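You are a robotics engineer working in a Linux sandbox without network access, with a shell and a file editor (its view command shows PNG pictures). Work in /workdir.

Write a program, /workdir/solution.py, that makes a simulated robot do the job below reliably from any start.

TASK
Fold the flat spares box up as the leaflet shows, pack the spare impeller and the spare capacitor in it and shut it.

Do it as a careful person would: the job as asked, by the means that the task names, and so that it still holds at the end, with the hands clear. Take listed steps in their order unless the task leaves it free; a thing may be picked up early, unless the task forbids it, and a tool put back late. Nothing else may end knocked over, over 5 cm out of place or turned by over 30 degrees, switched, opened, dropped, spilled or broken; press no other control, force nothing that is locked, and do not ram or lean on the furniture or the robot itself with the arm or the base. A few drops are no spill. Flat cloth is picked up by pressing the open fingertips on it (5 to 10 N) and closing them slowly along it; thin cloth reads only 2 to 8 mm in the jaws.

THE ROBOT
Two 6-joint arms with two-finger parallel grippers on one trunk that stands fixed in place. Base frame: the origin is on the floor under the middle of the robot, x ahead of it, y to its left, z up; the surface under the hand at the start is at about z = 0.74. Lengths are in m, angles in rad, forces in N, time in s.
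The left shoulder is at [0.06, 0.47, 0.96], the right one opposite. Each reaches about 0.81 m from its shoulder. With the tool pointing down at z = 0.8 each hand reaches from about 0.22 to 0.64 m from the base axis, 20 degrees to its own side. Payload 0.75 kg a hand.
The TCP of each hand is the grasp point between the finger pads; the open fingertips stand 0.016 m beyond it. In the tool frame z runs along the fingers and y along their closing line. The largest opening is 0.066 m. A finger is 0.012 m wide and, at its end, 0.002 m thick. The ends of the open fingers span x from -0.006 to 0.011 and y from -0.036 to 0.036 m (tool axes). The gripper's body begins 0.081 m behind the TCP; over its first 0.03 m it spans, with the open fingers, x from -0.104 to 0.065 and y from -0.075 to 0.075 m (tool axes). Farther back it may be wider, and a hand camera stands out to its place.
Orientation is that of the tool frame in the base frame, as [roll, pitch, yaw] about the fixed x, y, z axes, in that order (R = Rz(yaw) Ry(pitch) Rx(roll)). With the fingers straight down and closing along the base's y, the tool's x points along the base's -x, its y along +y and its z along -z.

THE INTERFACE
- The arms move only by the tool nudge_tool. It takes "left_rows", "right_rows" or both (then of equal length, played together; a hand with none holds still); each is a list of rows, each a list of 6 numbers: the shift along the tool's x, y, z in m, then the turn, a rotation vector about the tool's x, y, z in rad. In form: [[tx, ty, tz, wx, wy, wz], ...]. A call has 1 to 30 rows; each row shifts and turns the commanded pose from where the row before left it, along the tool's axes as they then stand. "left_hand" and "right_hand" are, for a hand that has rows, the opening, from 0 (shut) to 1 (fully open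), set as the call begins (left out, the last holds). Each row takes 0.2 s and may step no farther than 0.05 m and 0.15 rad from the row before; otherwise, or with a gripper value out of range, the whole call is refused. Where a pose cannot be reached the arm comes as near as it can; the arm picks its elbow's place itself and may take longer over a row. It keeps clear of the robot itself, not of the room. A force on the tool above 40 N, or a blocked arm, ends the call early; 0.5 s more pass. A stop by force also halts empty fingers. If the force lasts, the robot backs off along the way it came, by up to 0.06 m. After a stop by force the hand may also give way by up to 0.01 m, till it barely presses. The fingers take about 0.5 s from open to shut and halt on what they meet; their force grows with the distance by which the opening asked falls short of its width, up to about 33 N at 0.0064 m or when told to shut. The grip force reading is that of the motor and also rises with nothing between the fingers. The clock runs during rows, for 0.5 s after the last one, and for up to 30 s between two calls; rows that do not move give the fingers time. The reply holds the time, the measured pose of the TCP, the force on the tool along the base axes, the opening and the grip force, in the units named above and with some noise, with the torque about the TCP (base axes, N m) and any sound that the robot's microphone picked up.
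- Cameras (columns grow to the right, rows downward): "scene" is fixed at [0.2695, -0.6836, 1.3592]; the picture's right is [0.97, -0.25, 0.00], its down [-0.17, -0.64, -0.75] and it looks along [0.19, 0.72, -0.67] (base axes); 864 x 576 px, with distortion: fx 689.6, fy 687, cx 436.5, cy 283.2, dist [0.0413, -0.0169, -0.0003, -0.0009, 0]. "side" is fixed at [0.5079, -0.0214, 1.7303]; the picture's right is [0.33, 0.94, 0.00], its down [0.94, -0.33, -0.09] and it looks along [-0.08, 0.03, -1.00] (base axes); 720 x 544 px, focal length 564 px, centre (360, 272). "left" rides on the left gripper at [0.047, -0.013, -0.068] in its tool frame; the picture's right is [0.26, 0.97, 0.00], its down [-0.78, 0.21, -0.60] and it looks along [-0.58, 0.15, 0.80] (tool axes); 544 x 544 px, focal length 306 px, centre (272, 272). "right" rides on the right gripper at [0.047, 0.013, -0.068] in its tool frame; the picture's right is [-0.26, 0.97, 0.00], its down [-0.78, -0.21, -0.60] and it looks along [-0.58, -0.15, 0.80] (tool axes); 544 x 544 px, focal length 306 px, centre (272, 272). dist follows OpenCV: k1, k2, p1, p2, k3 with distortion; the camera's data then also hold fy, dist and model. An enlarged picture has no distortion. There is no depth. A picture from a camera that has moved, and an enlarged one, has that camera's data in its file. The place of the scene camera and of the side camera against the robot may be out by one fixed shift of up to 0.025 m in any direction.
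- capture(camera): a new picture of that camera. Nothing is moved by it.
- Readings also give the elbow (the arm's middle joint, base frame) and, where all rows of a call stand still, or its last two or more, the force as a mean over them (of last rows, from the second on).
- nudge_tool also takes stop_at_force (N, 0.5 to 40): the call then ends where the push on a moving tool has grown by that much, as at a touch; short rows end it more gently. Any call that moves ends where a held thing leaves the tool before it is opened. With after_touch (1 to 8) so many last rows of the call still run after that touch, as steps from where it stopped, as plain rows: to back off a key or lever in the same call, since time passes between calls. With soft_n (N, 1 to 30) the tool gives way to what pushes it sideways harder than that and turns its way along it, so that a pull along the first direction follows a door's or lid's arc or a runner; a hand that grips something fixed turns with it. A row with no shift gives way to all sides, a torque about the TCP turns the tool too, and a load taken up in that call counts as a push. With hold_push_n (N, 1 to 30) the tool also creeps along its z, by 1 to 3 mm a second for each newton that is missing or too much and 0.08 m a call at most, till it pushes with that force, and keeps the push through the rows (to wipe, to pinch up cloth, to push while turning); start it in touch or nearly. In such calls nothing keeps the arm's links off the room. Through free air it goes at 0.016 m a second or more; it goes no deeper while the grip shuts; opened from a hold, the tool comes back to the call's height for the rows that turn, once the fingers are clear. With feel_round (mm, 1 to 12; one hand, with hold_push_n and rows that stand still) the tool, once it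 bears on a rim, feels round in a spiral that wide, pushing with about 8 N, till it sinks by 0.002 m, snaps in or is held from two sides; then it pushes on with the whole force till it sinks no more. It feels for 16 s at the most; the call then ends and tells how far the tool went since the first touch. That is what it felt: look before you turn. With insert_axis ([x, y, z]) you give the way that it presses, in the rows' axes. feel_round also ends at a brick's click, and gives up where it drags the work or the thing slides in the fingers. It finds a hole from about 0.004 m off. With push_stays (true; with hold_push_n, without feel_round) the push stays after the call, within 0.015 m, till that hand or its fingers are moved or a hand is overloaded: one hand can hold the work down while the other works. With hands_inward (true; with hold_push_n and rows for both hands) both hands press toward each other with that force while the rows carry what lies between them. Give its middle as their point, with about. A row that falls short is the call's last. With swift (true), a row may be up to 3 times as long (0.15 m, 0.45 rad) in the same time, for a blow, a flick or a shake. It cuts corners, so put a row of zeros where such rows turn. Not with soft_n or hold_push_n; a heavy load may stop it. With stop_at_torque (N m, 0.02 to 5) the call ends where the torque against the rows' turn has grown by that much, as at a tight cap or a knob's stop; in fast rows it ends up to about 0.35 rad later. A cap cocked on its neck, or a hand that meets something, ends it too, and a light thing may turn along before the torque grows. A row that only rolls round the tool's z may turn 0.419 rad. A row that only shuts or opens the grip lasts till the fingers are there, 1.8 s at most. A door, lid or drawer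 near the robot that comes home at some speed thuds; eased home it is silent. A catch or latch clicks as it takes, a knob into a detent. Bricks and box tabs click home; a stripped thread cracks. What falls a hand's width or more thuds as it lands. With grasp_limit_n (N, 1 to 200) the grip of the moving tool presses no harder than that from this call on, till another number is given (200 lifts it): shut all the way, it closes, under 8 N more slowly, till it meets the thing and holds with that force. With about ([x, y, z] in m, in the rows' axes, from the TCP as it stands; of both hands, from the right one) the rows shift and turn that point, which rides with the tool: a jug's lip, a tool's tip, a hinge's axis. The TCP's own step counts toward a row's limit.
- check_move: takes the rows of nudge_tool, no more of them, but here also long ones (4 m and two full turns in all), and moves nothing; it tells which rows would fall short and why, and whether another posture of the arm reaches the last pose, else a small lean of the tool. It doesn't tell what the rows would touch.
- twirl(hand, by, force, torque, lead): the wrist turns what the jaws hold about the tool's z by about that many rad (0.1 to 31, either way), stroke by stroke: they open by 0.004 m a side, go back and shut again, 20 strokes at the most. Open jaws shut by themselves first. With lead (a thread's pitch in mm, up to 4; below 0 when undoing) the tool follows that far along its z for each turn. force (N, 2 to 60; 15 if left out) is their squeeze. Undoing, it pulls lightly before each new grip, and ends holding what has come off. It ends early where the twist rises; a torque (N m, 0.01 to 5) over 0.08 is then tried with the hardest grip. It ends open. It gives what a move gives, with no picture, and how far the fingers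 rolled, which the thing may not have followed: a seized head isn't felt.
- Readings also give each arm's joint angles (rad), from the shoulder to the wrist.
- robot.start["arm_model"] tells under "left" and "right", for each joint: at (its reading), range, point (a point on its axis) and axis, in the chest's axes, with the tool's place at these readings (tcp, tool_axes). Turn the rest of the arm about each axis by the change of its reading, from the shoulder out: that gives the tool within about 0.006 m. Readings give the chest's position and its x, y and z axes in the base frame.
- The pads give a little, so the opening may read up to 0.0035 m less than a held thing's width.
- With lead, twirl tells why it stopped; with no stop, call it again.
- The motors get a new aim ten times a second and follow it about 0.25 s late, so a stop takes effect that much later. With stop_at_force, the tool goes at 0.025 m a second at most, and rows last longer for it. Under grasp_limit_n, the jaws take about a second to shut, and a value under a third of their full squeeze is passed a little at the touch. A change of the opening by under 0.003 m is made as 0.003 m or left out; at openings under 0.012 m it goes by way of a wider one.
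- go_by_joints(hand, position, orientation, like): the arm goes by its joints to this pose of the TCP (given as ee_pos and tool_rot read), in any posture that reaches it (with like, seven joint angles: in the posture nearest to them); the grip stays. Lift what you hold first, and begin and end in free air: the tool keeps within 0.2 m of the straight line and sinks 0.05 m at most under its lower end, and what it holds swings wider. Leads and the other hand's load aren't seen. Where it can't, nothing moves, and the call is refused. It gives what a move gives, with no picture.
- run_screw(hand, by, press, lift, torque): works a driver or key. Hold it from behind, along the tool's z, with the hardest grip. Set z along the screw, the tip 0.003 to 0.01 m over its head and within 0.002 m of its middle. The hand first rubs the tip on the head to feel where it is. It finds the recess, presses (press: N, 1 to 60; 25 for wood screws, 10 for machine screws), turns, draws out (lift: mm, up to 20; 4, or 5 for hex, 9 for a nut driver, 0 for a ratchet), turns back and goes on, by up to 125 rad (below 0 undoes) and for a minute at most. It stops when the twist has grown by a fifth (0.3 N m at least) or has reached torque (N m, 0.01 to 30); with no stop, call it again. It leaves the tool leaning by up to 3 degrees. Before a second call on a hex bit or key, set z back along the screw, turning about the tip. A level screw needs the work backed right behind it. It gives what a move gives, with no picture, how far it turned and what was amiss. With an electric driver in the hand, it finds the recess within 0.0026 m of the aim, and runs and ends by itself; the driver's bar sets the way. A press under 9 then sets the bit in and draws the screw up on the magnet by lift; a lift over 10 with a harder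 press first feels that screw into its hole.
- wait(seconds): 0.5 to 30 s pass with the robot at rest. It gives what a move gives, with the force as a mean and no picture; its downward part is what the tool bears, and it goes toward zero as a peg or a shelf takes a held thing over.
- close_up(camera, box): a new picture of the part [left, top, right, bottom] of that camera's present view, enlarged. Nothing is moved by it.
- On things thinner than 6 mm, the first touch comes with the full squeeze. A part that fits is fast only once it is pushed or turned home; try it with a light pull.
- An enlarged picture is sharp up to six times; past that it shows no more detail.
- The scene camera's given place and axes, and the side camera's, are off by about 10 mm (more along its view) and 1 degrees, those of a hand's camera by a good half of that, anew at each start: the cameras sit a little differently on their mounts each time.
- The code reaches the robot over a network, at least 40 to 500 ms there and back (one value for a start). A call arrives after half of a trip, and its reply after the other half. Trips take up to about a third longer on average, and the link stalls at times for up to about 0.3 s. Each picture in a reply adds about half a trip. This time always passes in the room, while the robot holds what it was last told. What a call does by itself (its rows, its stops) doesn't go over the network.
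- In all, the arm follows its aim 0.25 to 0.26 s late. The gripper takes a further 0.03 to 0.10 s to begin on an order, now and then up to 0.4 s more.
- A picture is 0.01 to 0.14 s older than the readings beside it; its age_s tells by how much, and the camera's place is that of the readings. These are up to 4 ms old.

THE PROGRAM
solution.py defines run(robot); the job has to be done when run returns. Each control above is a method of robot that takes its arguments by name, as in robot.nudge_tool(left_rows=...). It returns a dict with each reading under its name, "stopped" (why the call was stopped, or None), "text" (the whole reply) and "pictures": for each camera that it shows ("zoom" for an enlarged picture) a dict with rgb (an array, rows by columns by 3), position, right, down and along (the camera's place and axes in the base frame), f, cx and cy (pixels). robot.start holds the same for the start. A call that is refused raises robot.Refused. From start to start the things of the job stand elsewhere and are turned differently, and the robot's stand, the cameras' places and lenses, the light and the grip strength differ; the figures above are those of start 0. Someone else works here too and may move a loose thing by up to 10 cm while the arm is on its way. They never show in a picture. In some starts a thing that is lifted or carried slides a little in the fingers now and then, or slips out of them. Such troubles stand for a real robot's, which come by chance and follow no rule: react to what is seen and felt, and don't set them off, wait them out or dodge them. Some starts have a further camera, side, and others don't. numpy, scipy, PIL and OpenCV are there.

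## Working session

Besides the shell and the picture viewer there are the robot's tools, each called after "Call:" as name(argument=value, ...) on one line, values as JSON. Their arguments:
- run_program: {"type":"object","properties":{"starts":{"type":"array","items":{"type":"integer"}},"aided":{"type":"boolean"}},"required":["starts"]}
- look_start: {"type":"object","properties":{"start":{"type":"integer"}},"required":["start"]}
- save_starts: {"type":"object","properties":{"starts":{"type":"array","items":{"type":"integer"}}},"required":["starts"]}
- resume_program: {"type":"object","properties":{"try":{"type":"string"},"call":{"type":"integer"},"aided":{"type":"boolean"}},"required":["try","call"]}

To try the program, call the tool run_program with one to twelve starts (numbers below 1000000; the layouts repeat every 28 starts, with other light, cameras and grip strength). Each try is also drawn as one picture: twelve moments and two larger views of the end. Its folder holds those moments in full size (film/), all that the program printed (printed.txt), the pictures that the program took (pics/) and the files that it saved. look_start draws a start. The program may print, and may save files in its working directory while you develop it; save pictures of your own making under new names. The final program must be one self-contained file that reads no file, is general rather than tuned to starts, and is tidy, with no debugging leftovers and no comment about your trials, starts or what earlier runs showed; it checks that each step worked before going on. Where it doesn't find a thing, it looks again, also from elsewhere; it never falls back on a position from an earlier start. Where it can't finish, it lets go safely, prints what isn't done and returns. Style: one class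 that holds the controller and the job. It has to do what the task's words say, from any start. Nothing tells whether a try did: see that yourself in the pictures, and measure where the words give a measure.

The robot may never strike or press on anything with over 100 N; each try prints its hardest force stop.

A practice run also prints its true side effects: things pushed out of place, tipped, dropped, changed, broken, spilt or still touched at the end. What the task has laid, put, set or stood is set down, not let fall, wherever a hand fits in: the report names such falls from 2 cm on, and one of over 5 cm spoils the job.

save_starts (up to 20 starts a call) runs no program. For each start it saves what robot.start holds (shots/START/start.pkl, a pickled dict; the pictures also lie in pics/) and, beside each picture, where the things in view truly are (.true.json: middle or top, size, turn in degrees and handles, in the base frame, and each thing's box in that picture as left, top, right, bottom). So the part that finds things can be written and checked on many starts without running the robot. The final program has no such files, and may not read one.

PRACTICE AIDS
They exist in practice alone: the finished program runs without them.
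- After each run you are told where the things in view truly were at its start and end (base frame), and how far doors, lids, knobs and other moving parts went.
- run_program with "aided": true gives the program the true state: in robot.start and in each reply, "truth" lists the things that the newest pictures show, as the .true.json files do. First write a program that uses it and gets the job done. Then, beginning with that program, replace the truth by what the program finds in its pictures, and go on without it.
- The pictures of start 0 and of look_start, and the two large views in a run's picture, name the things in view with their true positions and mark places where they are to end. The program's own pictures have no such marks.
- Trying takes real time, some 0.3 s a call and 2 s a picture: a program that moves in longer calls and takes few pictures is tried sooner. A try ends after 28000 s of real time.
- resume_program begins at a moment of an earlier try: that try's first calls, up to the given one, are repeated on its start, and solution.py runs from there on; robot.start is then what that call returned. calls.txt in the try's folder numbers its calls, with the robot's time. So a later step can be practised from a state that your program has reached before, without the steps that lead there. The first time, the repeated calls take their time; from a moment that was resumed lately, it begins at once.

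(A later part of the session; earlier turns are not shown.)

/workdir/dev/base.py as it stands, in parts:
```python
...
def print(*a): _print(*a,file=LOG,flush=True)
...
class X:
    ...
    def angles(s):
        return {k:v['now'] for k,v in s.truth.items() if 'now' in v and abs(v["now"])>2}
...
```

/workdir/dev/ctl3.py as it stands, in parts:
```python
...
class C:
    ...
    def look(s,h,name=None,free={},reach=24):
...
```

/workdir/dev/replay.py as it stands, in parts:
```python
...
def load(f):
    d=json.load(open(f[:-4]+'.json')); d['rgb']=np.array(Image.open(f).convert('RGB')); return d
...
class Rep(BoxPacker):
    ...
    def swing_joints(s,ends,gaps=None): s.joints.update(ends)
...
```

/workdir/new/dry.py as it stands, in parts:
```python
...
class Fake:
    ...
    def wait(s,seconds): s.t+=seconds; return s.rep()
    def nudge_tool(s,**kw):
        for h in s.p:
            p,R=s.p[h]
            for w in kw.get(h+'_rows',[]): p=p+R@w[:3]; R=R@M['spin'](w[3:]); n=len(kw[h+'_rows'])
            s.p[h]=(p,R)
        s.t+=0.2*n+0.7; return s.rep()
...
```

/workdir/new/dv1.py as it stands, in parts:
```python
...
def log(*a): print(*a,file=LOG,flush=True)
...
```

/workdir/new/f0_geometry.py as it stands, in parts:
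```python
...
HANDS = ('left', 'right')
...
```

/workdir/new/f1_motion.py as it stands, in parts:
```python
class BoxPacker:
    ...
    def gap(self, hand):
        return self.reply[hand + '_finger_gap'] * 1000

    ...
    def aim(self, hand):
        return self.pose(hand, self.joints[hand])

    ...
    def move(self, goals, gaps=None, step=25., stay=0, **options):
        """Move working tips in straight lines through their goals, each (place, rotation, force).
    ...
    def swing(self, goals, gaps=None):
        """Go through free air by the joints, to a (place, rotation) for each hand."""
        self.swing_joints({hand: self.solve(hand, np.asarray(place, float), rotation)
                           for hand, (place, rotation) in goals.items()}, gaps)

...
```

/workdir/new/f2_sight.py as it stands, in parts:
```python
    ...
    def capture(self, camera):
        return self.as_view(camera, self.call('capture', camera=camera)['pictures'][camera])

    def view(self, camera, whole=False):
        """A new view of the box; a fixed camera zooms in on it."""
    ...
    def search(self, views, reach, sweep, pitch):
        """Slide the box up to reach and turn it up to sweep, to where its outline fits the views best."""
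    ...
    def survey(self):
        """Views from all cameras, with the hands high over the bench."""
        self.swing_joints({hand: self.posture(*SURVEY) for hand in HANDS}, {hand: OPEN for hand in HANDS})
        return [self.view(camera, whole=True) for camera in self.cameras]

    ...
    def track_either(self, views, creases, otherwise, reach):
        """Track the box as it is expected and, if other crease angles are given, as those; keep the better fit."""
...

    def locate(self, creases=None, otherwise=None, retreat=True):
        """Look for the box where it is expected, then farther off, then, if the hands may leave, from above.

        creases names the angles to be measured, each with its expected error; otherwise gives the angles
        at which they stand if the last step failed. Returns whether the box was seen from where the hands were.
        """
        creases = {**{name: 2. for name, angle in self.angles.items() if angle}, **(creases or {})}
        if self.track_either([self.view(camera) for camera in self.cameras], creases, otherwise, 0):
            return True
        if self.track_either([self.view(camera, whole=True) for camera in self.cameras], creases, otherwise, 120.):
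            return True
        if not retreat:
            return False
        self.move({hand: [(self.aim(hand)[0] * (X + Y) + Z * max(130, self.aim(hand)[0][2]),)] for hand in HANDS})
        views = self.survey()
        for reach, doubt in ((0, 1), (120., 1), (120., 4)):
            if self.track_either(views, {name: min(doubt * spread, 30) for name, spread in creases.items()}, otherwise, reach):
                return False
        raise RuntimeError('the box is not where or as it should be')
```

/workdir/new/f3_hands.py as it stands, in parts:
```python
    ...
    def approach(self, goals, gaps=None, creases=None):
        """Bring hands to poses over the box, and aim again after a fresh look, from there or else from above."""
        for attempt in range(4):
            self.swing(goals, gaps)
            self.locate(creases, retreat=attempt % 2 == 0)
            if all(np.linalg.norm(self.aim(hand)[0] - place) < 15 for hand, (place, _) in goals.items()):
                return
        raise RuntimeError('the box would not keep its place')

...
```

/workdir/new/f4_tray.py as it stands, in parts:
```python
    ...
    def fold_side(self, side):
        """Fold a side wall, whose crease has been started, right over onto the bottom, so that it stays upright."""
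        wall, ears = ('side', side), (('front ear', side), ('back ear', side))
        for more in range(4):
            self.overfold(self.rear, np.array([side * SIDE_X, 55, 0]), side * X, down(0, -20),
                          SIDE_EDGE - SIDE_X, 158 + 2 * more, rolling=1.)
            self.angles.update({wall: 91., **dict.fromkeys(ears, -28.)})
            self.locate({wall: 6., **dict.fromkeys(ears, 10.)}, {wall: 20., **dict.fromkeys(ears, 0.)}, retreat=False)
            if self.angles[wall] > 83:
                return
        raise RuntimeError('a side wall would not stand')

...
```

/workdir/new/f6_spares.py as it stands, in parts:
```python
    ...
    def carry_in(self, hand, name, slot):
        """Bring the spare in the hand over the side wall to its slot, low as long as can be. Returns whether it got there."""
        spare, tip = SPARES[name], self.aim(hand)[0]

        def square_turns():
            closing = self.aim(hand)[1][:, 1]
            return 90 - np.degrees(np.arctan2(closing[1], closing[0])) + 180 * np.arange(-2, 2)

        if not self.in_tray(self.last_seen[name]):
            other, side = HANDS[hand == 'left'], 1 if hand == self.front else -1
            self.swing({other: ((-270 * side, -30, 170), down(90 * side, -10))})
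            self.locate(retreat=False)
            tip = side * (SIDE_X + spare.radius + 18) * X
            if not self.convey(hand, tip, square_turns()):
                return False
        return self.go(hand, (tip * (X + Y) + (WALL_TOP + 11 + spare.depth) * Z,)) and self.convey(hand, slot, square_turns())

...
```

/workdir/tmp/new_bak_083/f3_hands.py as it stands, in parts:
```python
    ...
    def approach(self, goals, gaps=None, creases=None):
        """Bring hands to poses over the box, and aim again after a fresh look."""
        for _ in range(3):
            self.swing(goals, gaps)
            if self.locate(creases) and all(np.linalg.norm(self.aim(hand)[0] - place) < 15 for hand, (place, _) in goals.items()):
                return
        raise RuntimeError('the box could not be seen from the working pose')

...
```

```bash
cd /workdir; python - <<'E'
import pickle,numpy as np
out=pickle.load(open('/workdir/tmp/ratio0.pkl','rb'))+pickle.load(open('/workdir/tmp/ratio1.pkl','rb'))
G={o[1]:o for o in out if o[0]=='good'}
print([ (f[5:],round(o[5],2)) for f,o in G.items() if o[5]<.8])
out=[o for o in out if G[o[1]][5]>.68 and G[o[1]][2]]
for k in ('good','good3','bad','bad3'):
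    a=np.array([o[4:6] for o in out if o[0]==k and o[2]]); q=[0,2,5,10,50] if k[0]=='g' else [50,90,95,98,100]
    print(k,len(a),'old',np.percentile(a[:,0],q).round(2),'new',np.percentile(a[:,1],q).round(2))
for o in sorted([o for o in out if o[0][0]=='b'],key=lambda o:-o[5])[:6]: print(o[0],o[1],o[3],round(o[4],2),round(o[5],2),round(o[6]))
E
```

```text
[('072_start4/see087.pkl', np.float64(0.51)), ('072_start4/see110.pkl', np.float64(0.76)), ('074_start1/see092.pkl', np.float64(0.21)), ('074_start13/see253.pkl', np.float64(0.71)), ('074_start7/see100.pkl', np.float64(0.35)), ('074_start7/see581.pkl', np.float64(0.28)), ('074_start7/see632.pkl', np.float64(0.27)), ('074_start7/see683.pkl', np.float64(0.28)), ('075_start3/see601.pkl', np.float64(0.31)), ('075_start3/see696.pkl', np.float64(0.32)), ('075_start8/see519.pkl', np.float64(0.75)), ('077_start13/see259.pkl', np.float64(0.65)), ('077_start13/see576.pkl', np.float64(0.63)), ('077_start15/see562.pkl', np.float64(0.69)), ('077_start18/see263.pkl', np.float64(0.3)), ('077_start18/see314.pkl', np.float64(0.43)), ('077_start18/see365.pkl', np.float64(0.44)), ('077_start2/see549.pkl', np.float64(0.4)), ('077_start3/see540.pkl', np.float64(0.51)), ('077_start8/see532.pkl', np.float64(0.74)), ('081_start18/see280.pkl', np.float64(0.36)), ('085_start39/see093.pkl', np.float64(0.31)), ('072_start4/see091.pkl', np.float64(0.7)), ('072_start4/see205.pkl', np.float64(0.78)), ('074_start12/see337.pkl', np.float64(0.79)), ('074_start13/see257.pkl', np.float64(0.64)), ('074_start7/see104.pkl', np.float64(0.35)), ('074_start7/see585.pkl', np.float64(0.24)), ('074_start7/see636.pkl', np.float64(0.25)), ('074_start7/see687.pkl', np.float64(0.25)), ('075_start10/see565.pkl', np.float64(0.59)), ('075_start11/see093.pkl', np.float64(0.21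)), ('075_start3/see558.pkl', np.float64(0.71)), ('075_start3/see648.pkl', np.float64(0.28)), ('075_start3/see700.pkl', np.float64(0.44)), ('075_start8/see515.pkl', np.float64(0.76)), ('077_start10/see547.pkl', np.float64(0.73)), ('077_start13/see255.pkl', np.float64(0.72)), ('077_start18/see259.pkl', np.float64(0.25)), ('077_start18/see310.pkl', np.float64(0.31)), ('077_start18/see361.pkl', np.float64(0.34)), ('077_start8/see528.pkl', np.float64(0.74)), ('077_start8/see578.pkl', np.float64(0.61)), ('081_start18/see276.pkl', np.float64(0.33))]
good 135 old [0.63 0.67 0.68 0.73 0.85] new [0.69 0.71 0.78 0.81 0.9 ]
good3 135 old [0.55 0.59 0.65 0.68 0.84] new [0.59 0.66 0.78 0.79 0.93]
bad 44 old [0.24 0.53 0.62 0.66 0.68] new [0.26 0.55 0.64 0.67 0.74]
bad3 27 old [0.33 0.53 0.54 0.58 0.64] new [0.34 0.54 0.55 0.6  0.64]
bad runs/075_start5/see299.pkl 639 0.68 0.74 6
bad runs/077_start2/see591.pkl 283 0.66 0.66 42
bad runs/074_start19/see637.pkl 363 0.62 0.65 19
bad3 runs/077_start2/see591.pkl 159 0.64 0.64 40
bad runs/074_start15/see595.pkl 303 0.59 0.59 35
bad runs/074_start13/see606.pkl 340 0.54 0.57 33
```

```bash
cd /workdir/new; python - <<'E'
import re
p='f2_sight.py'; s=open(p).read()
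a=s.index("    def locate(")
s=s[:a]+'''    def is_busy(self, hand):
        """Whether a hand presses on something or grips it."""
        return np.linalg.norm(self.force[hand]) > 1 or (self.asked[hand] == 0 and self.gap(hand) > .8)

    def step_back_and_look(self):
        """Views from high over the bench; the hands then come back to where they were."""
        joints, gaps = dict(self.joints), dict(self.asked)
        self.move({hand: [(self.aim(hand)[0] * (X + Y) + Z * max(130, self.aim(hand)[0][2]),)] for hand in HANDS})
        raised, views = dict(self.joints), self.survey()
        self.swing_joints(raised, gaps)
        self.swing_joints(joints)
        return views

    def locate(self, creases=None, otherwise=None):
        """Look for the box where it is expected, then farther off, then, if the hands are free to leave, from above.

        creases names the angles to be measured, each with its expected error; otherwise gives the angles
        at which they stand if the last step failed.
        """
        creases = {**{name: 2. for name, angle in self.angles.items() if angle}, **(creases or {})}
        for whole, reach in ((False, 0), (True, 120.)):
            if self.track_either([self.view(camera, whole) for camera in self.cameras], creases, otherwise, reach):
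                return
        if any(map(self.is_busy, HANDS)):
            return
        views = self.step_back_and_look()
        for reach, doubt in ((0, 1), (120., 1), (120., 4)):
            if self.track_either(views, {name: min(doubt * spread, 30) for name, spread in creases.items()}, otherwise, reach):
                return
        raise RuntimeError('the box is not where or as it should be')

'''
open(p,'w').write(s)
p='f3_hands.py'; s=open(p).read()
s=s.replace('''        """Bring hands to poses over the box, and aim again after a fresh look, from there or else from above."""
        for attempt in range(4):
            self.swing(goals, gaps)
            self.locate(creases, retreat=attempt % 2 == 0)
''','''        """Bring hands to poses over the box, and aim again after a fresh look."""
        for _ in range(4):
            self.swing(goals, gaps)
            self.locate(creases)
''')
open(p,'w').write(s)
for p in ('f4_tray.py','f5_lid.py','f6_spares.py'):
    s=open(p).read(); s=s.replace(', retreat=False)',')').replace('retreat=False',''); open(p,'w').write(s)
E
grep -n "retreat" f*.py; grep -n "locate(" f*.py | cut -c1-170; cd ..; ls -d runs/07[4-7]_* runs/083* runs/085* | wc -l; time ((python dev/replay.py runs/076_start* runs/083_start* | grep -v "rig\|before\|slack" | cut -c1-60 > tmp/r1.txt) & (python dev/replay.py runs/077_start* runs/085_start* | grep -v "rig\|before\|slack" | cut -c1-60 > tmp/r2.txt); wait); cat tmp/r1.txt tmp/r2.txt | paste -s | sed 's/runs/\nruns/g'
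```

```text
f2_sight.py:324:    def locate(self, creases=None, otherwise=None):
f3_hands.py:7:            self.locate(creases)
f4_tray.py:22:            self.locate()
f4_tray.py:47:        self.locate()
f4_tray.py:66:            self.locate({('side', side): 10.})
f4_tray.py:102:            self.locate({wall: 6., **dict.fromkeys(ears, 10.)}, {wall: 20., **dict.fromkeys(ears, 0.)})
f4_tray.py:113:        self.locate()
f4_tray.py:117:        self.locate({name: 6. for name in self.angles})
f4_tray.py:148:        self.locate({name: 6. if done else 30.})
f4_tray.py:164:        self.locate()
f4_tray.py:192:        self.locate({'front': 6., 'top': 3., 'inner': 3.}, {'front': 0.})
f4_tray.py:253:        self.locate(otherwise=FRONT_SPRUNG)
f5_lid.py:25:            self.locate()
f5_lid.py:52:        self.locate({'back': 4., 'lid': 2.})
f5_lid.py:89:        self.locate({name: 20., 'back': 4.})
f5_lid.py:98:        self.locate({('wing', side): 18., 'back': 4.})
f5_lid.py:157:        self.locate({'back': 8., 'lid': 4.})
f5_lid.py:203:        self.locate({'back': 4., 'lid': 4.}, LID_SPRUNG)
f5_lid.py:219:        self.locate({'back': 4., 'lid': 4.}, LID_SPRUNG)
f6_spares.py:224:            self.locate()
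40

runs/076_start15	 calib False [ 365. -236.  740.] yaw -9.2 25/80 51/234 51/10	 calib True [ 386. -110.  741.] yaw 168.2 78/82 203/210 104/	
runs/076_start16	 calib True [423.   8. 739.] yaw 3.4 176/177 135/136 102/102	
runs/076_start17	 calib True [373. 161. 740.] yaw 151.9 140/143 58/58 111/113	
runs/076_start19	 calib True [461.  51. 741.] yaw 160.8 153/158 184/185 100/1	
runs/083_start28	 calib True [454. -30. 740.] yaw 9.6 178/178 163/166 94/94 1	
runs/083_start29	 calib True [466. -27. 739.] yaw -13.1 176/177 147/151 90/92	
runs/083_start32	 calib True [405.   5. 739.] yaw 33.9 177/179 135/138 105/10	
runs/083_start37	 calib True [436.  54. 741.] yaw -12.0 187/188 110/110 87/88	
runs/083_start39	 calib True [430.   8. 739.] yaw 32.9 172/175 130/136 95/96 	
runs/083_start40	 calib True [422.  77. 741.] yaw 2.8 214/216 100/101 95/96 9	
runs/083_start43	 calib False [ 367. -231.  740.] yaw -9.2 36/87 47/229 45/10	 calib True [ 384. -109.  740.] yaw 168.2 90/94 205/215 105/	
runs/083_start46	 calib True [456.  -8. 740.] yaw 4.7 183/185 144/149 86/88 1	
runs/077_start10	 calib True [ 434. -133.  742.] yaw 14.9 144/144 175/177 109	
runs/077_start13	 calib True [ 474. -151.  740.] yaw 2.6 125/125 186/187 87/8	
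runs/077_start15	 calib True [ 386. -109.  740.] yaw 168.2 79/84 209/214 105/	
runs/077_start18	 calib True [456.  -8. 740.] yaw 4.8 194/194 143/147 80/81 9	
runs/077_start2	 calib True [449. -95. 740.] yaw 13.2 164/164 178/181 95/95 	
runs/077_start3	 calib True [386.  -5. 739.] yaw 11.7 149/157 115/120 100/10	
runs/077_start6	 calib True [481. -10. 740.] yaw -171.1 129/131 188/189 78/8	
runs/077_start8	 calib True [378. -97. 741.] yaw -17.8 126/126 173/176 118/1	
runs/085_start29	 calib True [466. -27. 739.] yaw -13.1 178/179 145/147 90/92	
runs/085_start39	 calib True [430.   8. 740.] yaw 32.9 174/179 128/132 94/94 	
runs/085_start43	 calib False [ 367. -231.  740.] yaw -9.2 37/87 47/230 46/10	 calib True [ 384. -109.  740.] yaw 168.2 89/94 207/215 105/
real	1m40.679s
user	3m3.343s
sys	0m7.240s
```

```bash
cd /workdir; sed -n 445,485p runs/083_start39/calls.txt | sed 's/nudge_tool/n/' | tr '\n' ';'; echo; grep -n "DONE\|MARK\|STOP" runs/085_start39/log.txt | tr '\n' ';'; echo; sed -n 425,470p runs/085_start39/calls.txt | sed 's/nudge_tool/n/' | tr '\n' ';'; echo; grep -h STOP runs/07[2-9]*/log.txt runs/08*/log.txt | sed 's/row [0-9]*//' | cut -c1-90 | sort | uniq -c
```

```text
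445 692.4 s n;446 697.3 s n;447 699.6 s n;448 704.2 s wait;449 706.4 s n;450 708.6 s n;451 709.9 s n;452 710.1 s capture;453 710.4 s capture;454 710.6 s close_up;455 710.9 s close_up;456 713.7 s n;457 715.8 s n;458 715.9 s capture;459 716.2 s capture;460 716.5 s close_up;461 716.9 s close_up;462 718.2 s n;463 719.5 s n;464 720.4 s n;465 721.3 s n;466 723.5 s n;467 724.4 s go_by_joints;468 725.3 s go_by_joints;469 730.8 s n;470 733.5 s wait;471 738.2 s n;472 739.5 s n;473 746.2 s n;474 746.4 s capture;475 746.6 s capture;476 746.9 s close_up;477 747.2 s close_up;478 752.2 s n;479 752.4 s capture;480 752.7 s capture;481 753.1 s close_up;482 753.4 s close_up;483 755.0 s n;484 756.6 s n;485 763.3 s n;
26:DONE find_blank 101 cpu 7;27:MARK find_blank 48;52:DONE make_room 171 cpu 1;53:MARK make_room 80;122:DONE fold_sides 310 cpu 7;123:MARK fold_sides 188;143:DONE fold_front_ears 360 cpu 2;144:MARK fold_front_ears 222;183:DONE fold_front_wall 454 cpu 3;184:MARK fold_front_wall 274;210:DONE fold_back_ears 524 cpu 2;211:MARK fold_back_ears 319;281:DONE fold_wings_and_flap 685 cpu 6;282:MARK fold_wings_and_flap 435;293:DONE raise_back_wall 718 cpu 1;294:MARK raise_back_wall 454;313:STOP stopped in row 6 (right hand): the force on the tool changed by as much as was asked; the commanded pose now lies on the row's line, as far along as t;334:DONE pack_spares 868 cpu 3;335:MARK pack_spares 522;370:DONE shut_lid 978 cpu 3;371:MARK shut_lid 579;
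425 667.3 s n;426 672.2 s n;427 674.3 s n;428 678.9 s wait;429 681.0 s n;430 683.3 s n;431 684.6 s n;432 684.8 s capture;433 685.0 s capture;434 685.3 s close_up;435 685.5 s close_up;436 688.4 s n;437 690.5 s n;438 690.6 s capture;439 690.9 s capture;440 691.2 s close_up;441 691.5 s close_up;442 693.0 s n;443 694.5 s n;444 695.4 s n;445 697.4 s n;446 702.8 s n;447 705.5 s wait;448 710.1 s n;449 711.4 s n;450 718.1 s n;451 718.3 s capture;452 718.6 s capture;453 718.9 s close_up;454 719.1 s close_up;455 724.3 s n;456 724.5 s capture;457 724.7 s capture;458 725.0 s close_up;459 725.3 s close_up;460 726.8 s n;461 728.5 s n;462 735.2 s n;463 736.9 s n;464 737.1 s capture;465 737.3 s capture;466 737.6 s close_up;467 737.9 s close_up;468 742.3 s n;469 747.1 s n;470 751.8 s n;
      6 STOP stopped in  (left hand): the force on the tool changed by as much as was asked; the c
      2 STOP stopped in  (left hand): the force on the tool passed its limit at 40 N (the readings
      1 STOP stopped in  (left hand): the force on the tool passed its limit at 41 N (the readings
     13 STOP stopped in  (left hand): the held thing left the tool; the commanded pose is now the 
     10 STOP stopped in  (right hand): the force on the tool changed by as much as was asked; the 
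      1 STOP stopped in  (right hand): the force on the tool passed its limit at 40 N (the reading
      9 STOP stopped in  (right hand): the held thing left the tool; the commanded pose is now the
```

```bash
cd /workdir; grep -h -A1 "passed its limit" runs/07[2-9]*/log.txt runs/08*/log.txt | cut -c1-120; grep -l "passed its limit" runs/07[2-9]*/log.txt runs/08*/log.txt; sed -n 278,293p runs/085_start39/log.txt | cut -c1-150; for f in runs/07[57]*/log.txt runs/085*/log.txt; do grep -m1 "^push_back_w" $f | cut -c1-100; done
```

```text
STOP stopped in row 13 (right hand): the force on the tool passed its limit at 40 N (the readings are from after the sto
tuck_lid_in:14 r 9,-61,77 e0,0,0 F-1,0,4 g26.0/0 | lid=81 flap=54 @394,-76,741 -1 0 rel 0,4
--
STOP stopped in row 12 (left hand): the force on the tool passed its limit at 40 N (the readings are from after the stop
tuck_lid_in:4 l 6,35,131 e-1,1,-2 F-2,3,3 g65.8/0 | lid=63 back=63 wing+=105 @400,-80,741 -1 0 rel -2,-6
--
STOP stopped in row 13 (left hand): the force on the tool passed its limit at 40 N (the readings are from after the stop
tuck_lid_in:4 l 7,35,131 e0,1,-2 F-3,4,4 g65.8/0 | lid=63 back=62 wing+=104 rear+=104 @392,-87,741 -2 0 rel -2,-8
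--
STOP stopped in row 13 (left hand): the force on the tool passed its limit at 41 N (the readings are from after the stop
tuck_lid_in:4 l 11,33,129 e0,2,-3 F-4,5,4 g65.8/0 | lid=63 back=63 rear-=105 @398,-91,741 -2 0 rel 1,-11
runs/074_start7/log.txt
release_lid:2 r 0,150,29 e0,0,-4 F6,8,-7 g65.9/0 |  @407,-98,741 3 0 rel 4,5
release_lid:3 r 3,151,86 e3,1,-2 F-2,0,-6 g65.9/0 | 
  see overfold_wi:7 435 ok 51/52 77/88 166/189 183/220 moved 5,5 err 2,0 -0.7 ear-=94(90) back=7(9) wing+=101(100) |  @407,-98,741 3 0 rel -2,0
DONE fold_wings_and_flap 685 cpu 6
MARK fold_wings_and_flap 435
push_back_w:9 l 0,340,87 e0,-2,-2 F8,-3,-4 g65.9/0 | 
  see approach:4 441 ok 29/34 156/182 139/187 254/257 moved 0,0 err 1,0 -0.7 ear-=94(90) |  @407,-98,741 3 0 rel -1,0
hold_down:4 r 3,-74,57 e3,0,-2 F2,1,3 g65.9/0 | 
hold_down:5 r 3,-75,49 e3,-1,-1 F-3,-3,13 g65.9/0 |  @408,-98,741 3 0 rel 0,0
press:6 r 3,-74,49 e3,-1,-1 F0,0,17 g65.9/0 | 
push_back_w:11 l 3,255,5 e3,-1,-1 F-5,6,6 g65.9/0 | flap=63
push_back_w:12 l -1,81,176 e-1,-1,1 F-7,10,0 g65.9/0 | lid=11 back=80 flap=59 @408,-98,745 3 2 rel 0,0
raise_back_:3 l 0,290,93 e0,0,-2 F7,-5,-4 g65.9/0 | lid=0 @408,-98,742 3 1 rel 0,0
rise:3 r 4,-74,88 e4,-1,-2 F-2,0,-6 g65.9/0 |  @407,-98,741 3 0 rel -1,0
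  see raise_back_:7 454 ok 164/178 136/178 37/91 234/255 moved 0,0 err 2,0 -0.6 ear-=94(90) back=35(82) lid=1(0) |  @407,-98,741 3 0 rel -2,0
DONE raise_back_wall 718 cpu 1
push_back_w:9 l 1,338,86 e1,1,-3 F9,-3,-4 g65.9/0 | 
push_back_w:9 l 0,337,84 e0,0,-5 F8,-2,-6 g66.0/0 | 
push_back_w:9 l 2,337,89 e2,0,0 F9,-4,-4 g66.1/0 | 
push_back_w:9 l 3,336,88 e3,-1,-1 F8,-3,-5 g66.0/0 | 
push_back_w:9 l 0,337,88 e0,0,-1 F7,-3,-4 g66.0/0 | 
push_back_w:9 l 2,338,86 e2,1,-3 F8,-3,-4 g66.0/0 | 
push_back_w:9 l -1,337,87 e-1,0,-2 F7,-3,-4 g66.0/0 | 
push_back_w:9 l 2,336,87 e2,-1,-2 F10,-4,-4 g65.8/0 | 
push_back_w:9 l 1,342,87 e1,1,-2 F9,-3,-3 g65.6/0 | 
push_back_w:9 l 1,344,90 e1,3,1 F7,-2,-4 g65.6/0 | 
push_back_w:9 r -1,344,87 e-1,2,-2 F8,-3,-5 g65.8/0 | 
push_back_w:9 l -1,341,90 e-1,0,1 F8,-2,-3 g66.0/0 | 
push_back_w:9 l 0,340,86 e0,-1,-3 F8,-2,-4 g65.8/0 | 
push_back_w:9 r 1,343,88 e1,2,-1 F9,-2,-4 g66.0/0 | 
push_back_w:9 l 3,344,88 e3,2,-1 F9,-2,-4 g66.0/0 | 
push_back_w:9 l 0,340,87 e0,-2,-2 F8,-3,-4 g65.9/0 | 
push_back_w:9 r 1,341,87 e1,-1,-2 F7,-3,-4 g65.8/0 | 
```

```bash
cd /workdir; cat > solution.py <<'E'
def run(robot):
    print(robot.start['stopped']); print(robot.start['text'][:700])
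    for c in ('left','right'): robot.capture(camera=c)
    robot.capture(camera='scene'); robot.capture(camera='side')
E
```

```text
(no output)
```

Call:
resume_program(try="083_start39", call=466)

```text
start 39: the program ran to its end; ended at 725 s after 4 calls; force stops 1, the hardest at 40 N; side effects: sp box roll is still touched; picture: runs/086_start39/film.png
truly, at the start (base frame, m): flat spares box middle [0.429, 0.008, 0.741], turned 33.0 degrees; spare impeller middle [0.508, -0.303, 0.752], turned -179.0 degrees; flat spares box inside top [0.428, 0.009, 0.743], turned 33.0 degrees; spare capacitor middle [0.515, 0.335, 0.752], turned 176.0 degrees; flat spares box left front ear middle [0.383, -0.143, 0.741], turned to -0.0 degrees (shut 90.0, open 0.0); flat spares box left side middle [0.328, -0.057, 0.741], turned to 0.0 degrees (shut 90.0, open 0.0); flat spares box lid middle [0.324, 0.172, 0.741], turned to -0.0 degrees (shut 90.0, open 0.0); flat spares box back wall middle [0.375, 0.092, 0.741], turned to -0.0 degrees (shut 90.0, open 0.0); flat spares box left lid wing middle [0.23, 0.116, 0.741], turned to 0.0 degrees (shut 90.0, open 0.0); flat spares box lid flap middle [0.276, 0.248, 0.741], turned to 0.0 degrees (shut 90.0, open 0.0); flat spares box right lid wing middle [0.415, 0.234, 0.741], turned to 0.0 degrees (shut 90.0, open 0.0); flat spares box left back ear middle [0.275, 0.027, 0.741], turned to 0.0 degrees (shut 90.0, open 0.0); flat spares box front wall middle [0.483, -0.077, 0.741], turned to -0.0 degrees (shut 90.0, open 0.0); flat spares box wall top middle [0.498, -0.1, 0.741], turned to -0.0 degrees (shut 90.0, open 0.0); flat spares box right back ear middle [0.477, 0.156, 0.741], turned to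 0.0 degrees (shut 90.0, open 0.0); flat spares box inner wall middle [0.512, -0.122, 0.741], turned to -0.0 degrees (shut 90.0, open 0.0)
truly, at the end (base frame, m): flat spares box middle [0.413, -0.098, 0.741], turned 5.0 degrees; spare impeller middle [0.506, -0.43, 0.752], turned -180.0 degrees; flat spares box inside top [0.413, -0.097, 0.743], turned 5.0 degrees; spare capacitor middle [0.508, 0.429, 0.752], turned 177.0 degrees; flat spares box wall top middle [0.42, -0.172, 0.789], turned to 86.8 degrees (shut 90.0, open 0.0); flat spares box lid flap middle [0.389, 0.172, 0.788], turned to 59.2 degrees (shut 90.0, open 0.0); flat spares box front wall middle [0.42, -0.175, 0.765], turned to 89.5 degrees (shut 90.0, open 0.0); flat spares box inner wall middle [0.42, -0.168, 0.766], turned to 92.3 degrees (shut 90.0, open 0.0); flat spares box right front ear middle [0.487, -0.165, 0.765], turned to 89.6 degrees (shut 90.0, open 0.0); flat spares box left front ear middle [0.353, -0.178, 0.765], turned to 89.6 degrees (shut 90.0, open 0.0); flat spares box lid middle [0.396, 0.095, 0.76], turned to -0.4 degrees (shut 90.0, open 0.0); flat spares box right lid wing middle [0.484, 0.103, 0.777], turned to 101.0 degrees (shut 90.0, open 0.0); flat spares box right side middle [0.51, -0.09, 0.765], turned to 89.2 degrees (shut 90.0, open 0.0); flat spares box left lid wing middle [0.306, 0.087, 0.778], turned to 96.9 degrees (shut 90.0, open 0.0); flat spares box left side middle [0.317, -0.107, 0.765], turned to 89.7 degrees (shut 90.0, open 0.0); flat spares box right back ear middle [0.477, -0.018, 0.765], turned to 88.3 degrees (shut 90.0, open 0.0)
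truly, parts that move: flat spares box left front ear turns from 90 (shut) to 0 (open) degrees: -0 at the start, -60.5 to 158.8 on the way, 89.6 at the end; flat spares box left side turns from 90 (shut) to 0 (open) degrees: 0 at the start, -0.8 to 155.1 on the way, 89.7 at the end; flat spares box lid turns from 90 (shut) to 0 (open) degrees: -0 at the start, -0.7 to 5.9 on the way, -0.4 at the end; flat spares box back wall turns from 90 (shut) to 0 (open) degrees: -0 at the start, -1.5 to 33.3 on the way, 9 at the end; flat spares box left lid wing turns from 90 (shut) to 0 (open) degrees: 0 at the start, 0 to 166.2 on the way, 96.9 at the end; flat spares box lid flap turns from 90 (shut) to 0 (open) degrees: 0 at the start, 0 to 115 on the way, 59.2 at the end; flat spares box right lid wing turns from 90 (shut) to 0 (open) degrees: 0 at the start, 0 to 172 on the way, 101 at the end; flat spares box left back ear turns from 90 (shut) to 0 (open) degrees: 0 at the start, -60.5 to 158.6 on the way, 89.8 at the end
stopped in row 7 (left hand): the force on the tool passed its limit at 40 N (the readings are from after the stop); the commanded pose is now the measured one
clock: 723.5
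left_ee_pos: [0.3917, 0.1879, 0.7545]
left_tool_rot: [-3.128, -0.664, -1.483]
left_force: [4.2, -4.4, -0.6]
left_torque: [0.14, -0.11, 0.15]
left_finger_gap: 0.0659
left_finger_force: 0.0
left_joint angles: [0.466, 0.586, 0.0, 2.068, 1.431, 0.548, 0.834]
left_elbow: [0.2529, 0.3732, 1.1768]
right_ee_pos: [0.4286, -0.1799, 0.811]
right_tool_rot: [3.119, 0.803, -1.538]
right_force: [-2.7, -1.5, 3.6]
right_torque: [-0.08, -0.22, -0.17]
right_finger_gap: 0.0656
right_finger_force: 0.0
right_joint angles: [0.37, 0.574, 0.0, 1.871, 1.183, 0.834, -2.149]
right_elbow: [0.2579, -0.393, 1.18]
left joints allow a turn about the tool's z of: [3.84, -2.094]
chest position: [-0.0001, -0.0001,
```

```bash
cd /workdir; for f in runs/07[2-9]*/log.txt runs/08*/log.txt; do grep -A1 "held thing left" $f | grep -v "^--\|STOP\|TEXT" | cut -c1-70 | sed "s|^|${f:5:11} |"; done; echo; for f in runs/07[2-9]*/log.txt runs/08*/log.txt; do grep "^\(pick\|convey\|carry_in\|set_down\).* g0\.[0-9]/" $f | head -2| cut -c1-70 | sed "s|^|${f:5:11} |"; done; grep -l pack_spares runs/07[2-9]*/log.txt runs/08*/log.txt | wc -l
```

```text
072_start0/ tuck_lid_in:14 r 0,-38,72 e0,0,0 F0,-1,4 g26.2/0 | lid=83 back=86 flap
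072_start6/ tuck_lid_in:15 l 2,-41,72 e0,0,-1 F-1,0,4 g26.1/1 | back=88
072_start9/ carry:3 l 98,101,5 e-1,1,-3 F-1,0,2 g0.0/21 | side+=20 @402,-10,742 1 
073_start9/ tuck_lid_in:15 r -2,-45,49 e-2,2,-1 F3,5,18 g25.6/0 | lid=90 flap=88 @
074_start1/ carry:3 l -116,97,4 e-1,1,-3 F1,0,2 g0.0/16 | rear-=0 side-=21 @402,-9
074_start13 tuck_lid_in:17 r -2,-46,47 e-2,1,-3 F-3,0,12 g24.8/0 | lid=93 flap=85 
074_start17 tuck_lid_in:16 l -2,-41,71 e-2,-1,-2 F-7,-8,0 g26.0/0 | lid=84 back=86
074_start19 convey:7 r -400,143,26 e0,-1,-1 F0,0,3 g0.0/21 | 
074_start19 tuck_lid_in:16 l 0,-41,70 e0,-1,0 F-7,-8,0 g26.0/0 | lid=84 back=86 fl
075_start10 start_side:7 l 91,102,2 e-1,1,-4 F-1,1,2 g0.0/22 |  @414,-5,742 1 0 re
075_start10 start_side:7 l 90,101,4 e-1,1,-3 F0,0,3 g0.0/26 | side+=16 @408,-8,742
075_start11 start_side:7 l 95,102,4 e-1,1,-3 F0,0,3 g0.0/25 | side+=16 @412,-9,742
075_start18 start_side:7 l 93,102,1 e-2,1,-5 F0,-1,2 g0.0/24 |  @400,-9,741 2 0 re
075_start3/ start_side:7 l 91,104,1 e-1,1,-3 F0,0,3 g0.0/16 | side+=5 @399,-11,742
075_start5/ start_side:7 l 93,102,2 e-2,1,-4 F1,0,2 g0.0/23 |  @400,-9,742 -1 0 re
075_start5/ start_side:7 l 94,103,1 e-1,1,-4 F1,0,3 g0.0/25 |  @391,-9,742 1 0 rel
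075_start5/ start_side:7 l 94,102,0 e-2,1,-4 F1,0,3 g0.0/26 |  @391,-10,742 1 0 re
075_start7/ convey:7 r 237,47,26 e1,0,-2 F0,1,3 g0.0/26 | 
082_start18 gather_wall:6 r 3,-80,25 e3,-3,1 F-5,-11,5 g37.8/2 | inner=38 top=91
082_start18 gather_wall:6 r 3,-77,18 e3,1,3 F-6,-9,5 g26.0/2 | inner=53 @394,-19,7
082_start18 gather_wall:6 r 2,-82,22 e2,-5,-2 F-6,-11,1 g39.0/2 | inner=68 top=68 
082_start18 gather_wall:6 r 1,-79,14 e1,-1,-1 F-7,-10,2 g26.4/1 | inner=80 top=77 

074_start13 pick:9 l 82,411,3 e0,2,-3 F0,1,3 g0.0/26 | 
074_start19 pick:9 r -433,142,11 e0,-1,-4 F0,-1,2 g0.0/24 | 
074_start19 convey:7 r -400,143,26 e0,-1,-1 F0,0,3 g0.0/21 | 
075_start7/ convey:7 r 237,47,26 e1,0,-2 F0,1,3 g0.0/26 | 
075_start8/ pick:9 l -119,343,5 e0,1,-1 F3,0,3 g0.0/26 | 
077_start13 pick:9 l 80,412,2 e-1,1,-4 F-4,2,2 g0.0/26 | 
077_start18 pick:9 l -5,381,4 e-2,3,-2 F-3,1,2 g0.0/26 | 
077_start8/ pick:9 l -431,141,3 e0,-1,-3 F0,3,2 g0.0/25 | 
29
```

```bash
cd /workdir; python - <<'E'
import glob,re,numpy as np
for tag in ('see fold_sides:6','see crease_back','DONE fold_wings_and_flap','DONE raise_back'):
    out=[]
    for f in sorted(glob.glob('runs/07[4-9]*/log.txt')+glob.glob('runs/08*/log.txt')):
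        last=None
        for l in open(f):
            m=re.search(r' @(\d+),(-?\d+),\d+ (-?\d+)',l)
            if m and '| ' in l and not l.startswith(('  spot','  lies')): last=[int(g) for g in m.groups()]
            if tag in l and last:
                x,y,a=last; 
                if abs(a)>90: y=-y; a=-((a+360)%360-180)
                out.append((x,y,a)); break
    print(tag,' '.join(f'{x},{y},{a}' for x,y,a in out))
E
cat new/dry.py; cat new/x12.py
```

```text
see fold_sides:6 402,-9,3 382,-13,0 383,-16,0 379,-15,0 379,-11,0 380,-11,0 379,-16,0 372,-18,0 377,-11,0 384,-14,0 383,-12,0 380,-14,1 378,-13,1 380,-16,0 373,-18,-1 384,-14,1 378,-10,0 378,-14,0 377,-14,1 382,-14,1 379,-15,-1 379,-15,1 384,-17,0 386,-14,1 384,-16,1 383,-15,0 384,-15,0
see crease_back 395,-97,0 396,-97,0 396,-102,0 397,-100,0 396,-91,0 395,-96,0 392,-99,0 385,-102,-1 391,-111,1 388,-116,0 386,-117,0 390,-117,0 386,-115,0 386,-116,0 379,-117,-1 393,-116,1 391,-112,1 389,-118,0 388,-116,0 385,-116,0 386,-115,0 388,-120,-1 392,-115,0 388,-115,0 391,-117,0
DONE fold_wings_and_flap 404,-85,3 408,-82,2 405,-92,2 406,-88,1 403,-80,1 406,-84,2 418,-86,4 394,-93,1 403,-96,3 415,-96,4 395,-103,1 410,-100,2 395,-101,2 396,-108,1 390,-108,0 408,-104,2 398,-101,2 400,-105,2 400,-98,3 393,-104,1 400,-97,3 406,-103,3 399,-105,1 407,-98,3 399,-104,0
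DONE raise_back 406,-86,3 409,-83,2 406,-91,3 407,-88,1 405,-81,1 407,-86,2 419,-86,4 395,-93,1 404,-97,3 416,-96,3 396,-104,1 411,-101,1 396,-100,2 397,-108,1 391,-107,0 409,-100,3 399,-101,2 401,-104,2 401,-98,3 393,-104,0 402,-96,3 407,-103,3 400,-105,1 407,-98,3 399,-104,0
import sys,os,pickle
os.chdir('/workdir/tmp'); src=open('/workdir/solution.py').read().replace("LOG=open('log.txt','w')","LOG=sys.stdout")
M={}; exec(src,M); M['DRY']=True
import numpy as np
from scipy.spatial.transform import Rotation as Rot
class Fake:
    Refused=KeyboardInterrupt
    def __init__(s):
        s.p={'left':(np.array([.34,.14,1.01]),M['down'](90)),'right':(np.array([.32,-.15,1.04]),M['down'](90))}; s.t=0
        if M['STATE']: s.p={h:(p/1000,R) for h,(p,R) in M['STATE']['command'].items()}
        s.start=s.rep()
    def rep(s):
        r={'stopped':None,'text':'heard: click' if s.t%7<1 else '','clock':s.t,'pictures':{}}
        for h,(p,R) in s.p.items():
            try: q=M['inverse'](h,p*1000,R)
            except RuntimeError: q=np.zeros(6); print('command out of reach',h)
            r.update({h+'_ee_pos':p,h+'_tool_rot':Rot.from_matrix(R).as_euler('xyz'),h+'_force':np.array([0,0,22.]),h+'_finger_gap':.066,h+'_finger_force':0,h+'_joint angles':np.insert(q,2,0)})
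        return r
    def go_by_joints(s,hand,position,orientation,like=None): s.p[hand]=(np.array(position),Rot.from_euler('xyz',orientation).as_matrix()); s.t+=1; return s.rep()
    def capture(s,camera): return {**s.rep(),'pictures':{camera:0}}
    def wait(s,seconds): s.t+=seconds; return s.rep()
    def nudge_tool(s,**kw):
        for h in s.p:
            p,R=s.p[h]
            for w in kw.get(h+'_rows',[]): p=p+R@w[:3]; R=R@M['spin'](w[3:]); n=len(kw[h+'_rows'])
            s.p[h]=(p,R)
        s.t+=0.2*n+0.7; return s.rep()
def find_blank(s):
    for h in M['HANDS']: s.restart(h)
    for h,o in (M['HANDS'],M['HANDS'][::-1]):
        s.swing_joints({h:s.posture(*M['SURVEY']),o:s.posture(*M['ASIDE'])})
        for p in M['CALIBRATION']+(M['ASIDE'],): s.swing_joints({h:s.posture(*p)})
    a=[float(v) for v in sys.argv[1:4]] or (387,-17,-14); s.origin=np.array([a[0],a[1],740.]); s.axes=M['turn'](M['Z'],a[2])
    if s.axes[1,1]<0: s.axes=s.axes@np.diag([-1.,1,1]); s.front,s.rear,s.handed='left','right',M['MIRROR']
M['Dev'].find_blank=find_blank; M['Dev'].place=lambda s,h:s.aim(h)[0]
f=Fake(); M['run'](f); print('time',round(f.t))
def run(robot):
    s=Dev(robot,STATE); s.angles.update(FRONT_SPRUNG); s.hold_down(s.rear, (0, 30), down(180, 38), 14); s.tip[s.front]=s.fingertip(); s.swing({s.front:((0,-80,80),down(90))}); s.gather_walls(); s.seat_tabs()
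```

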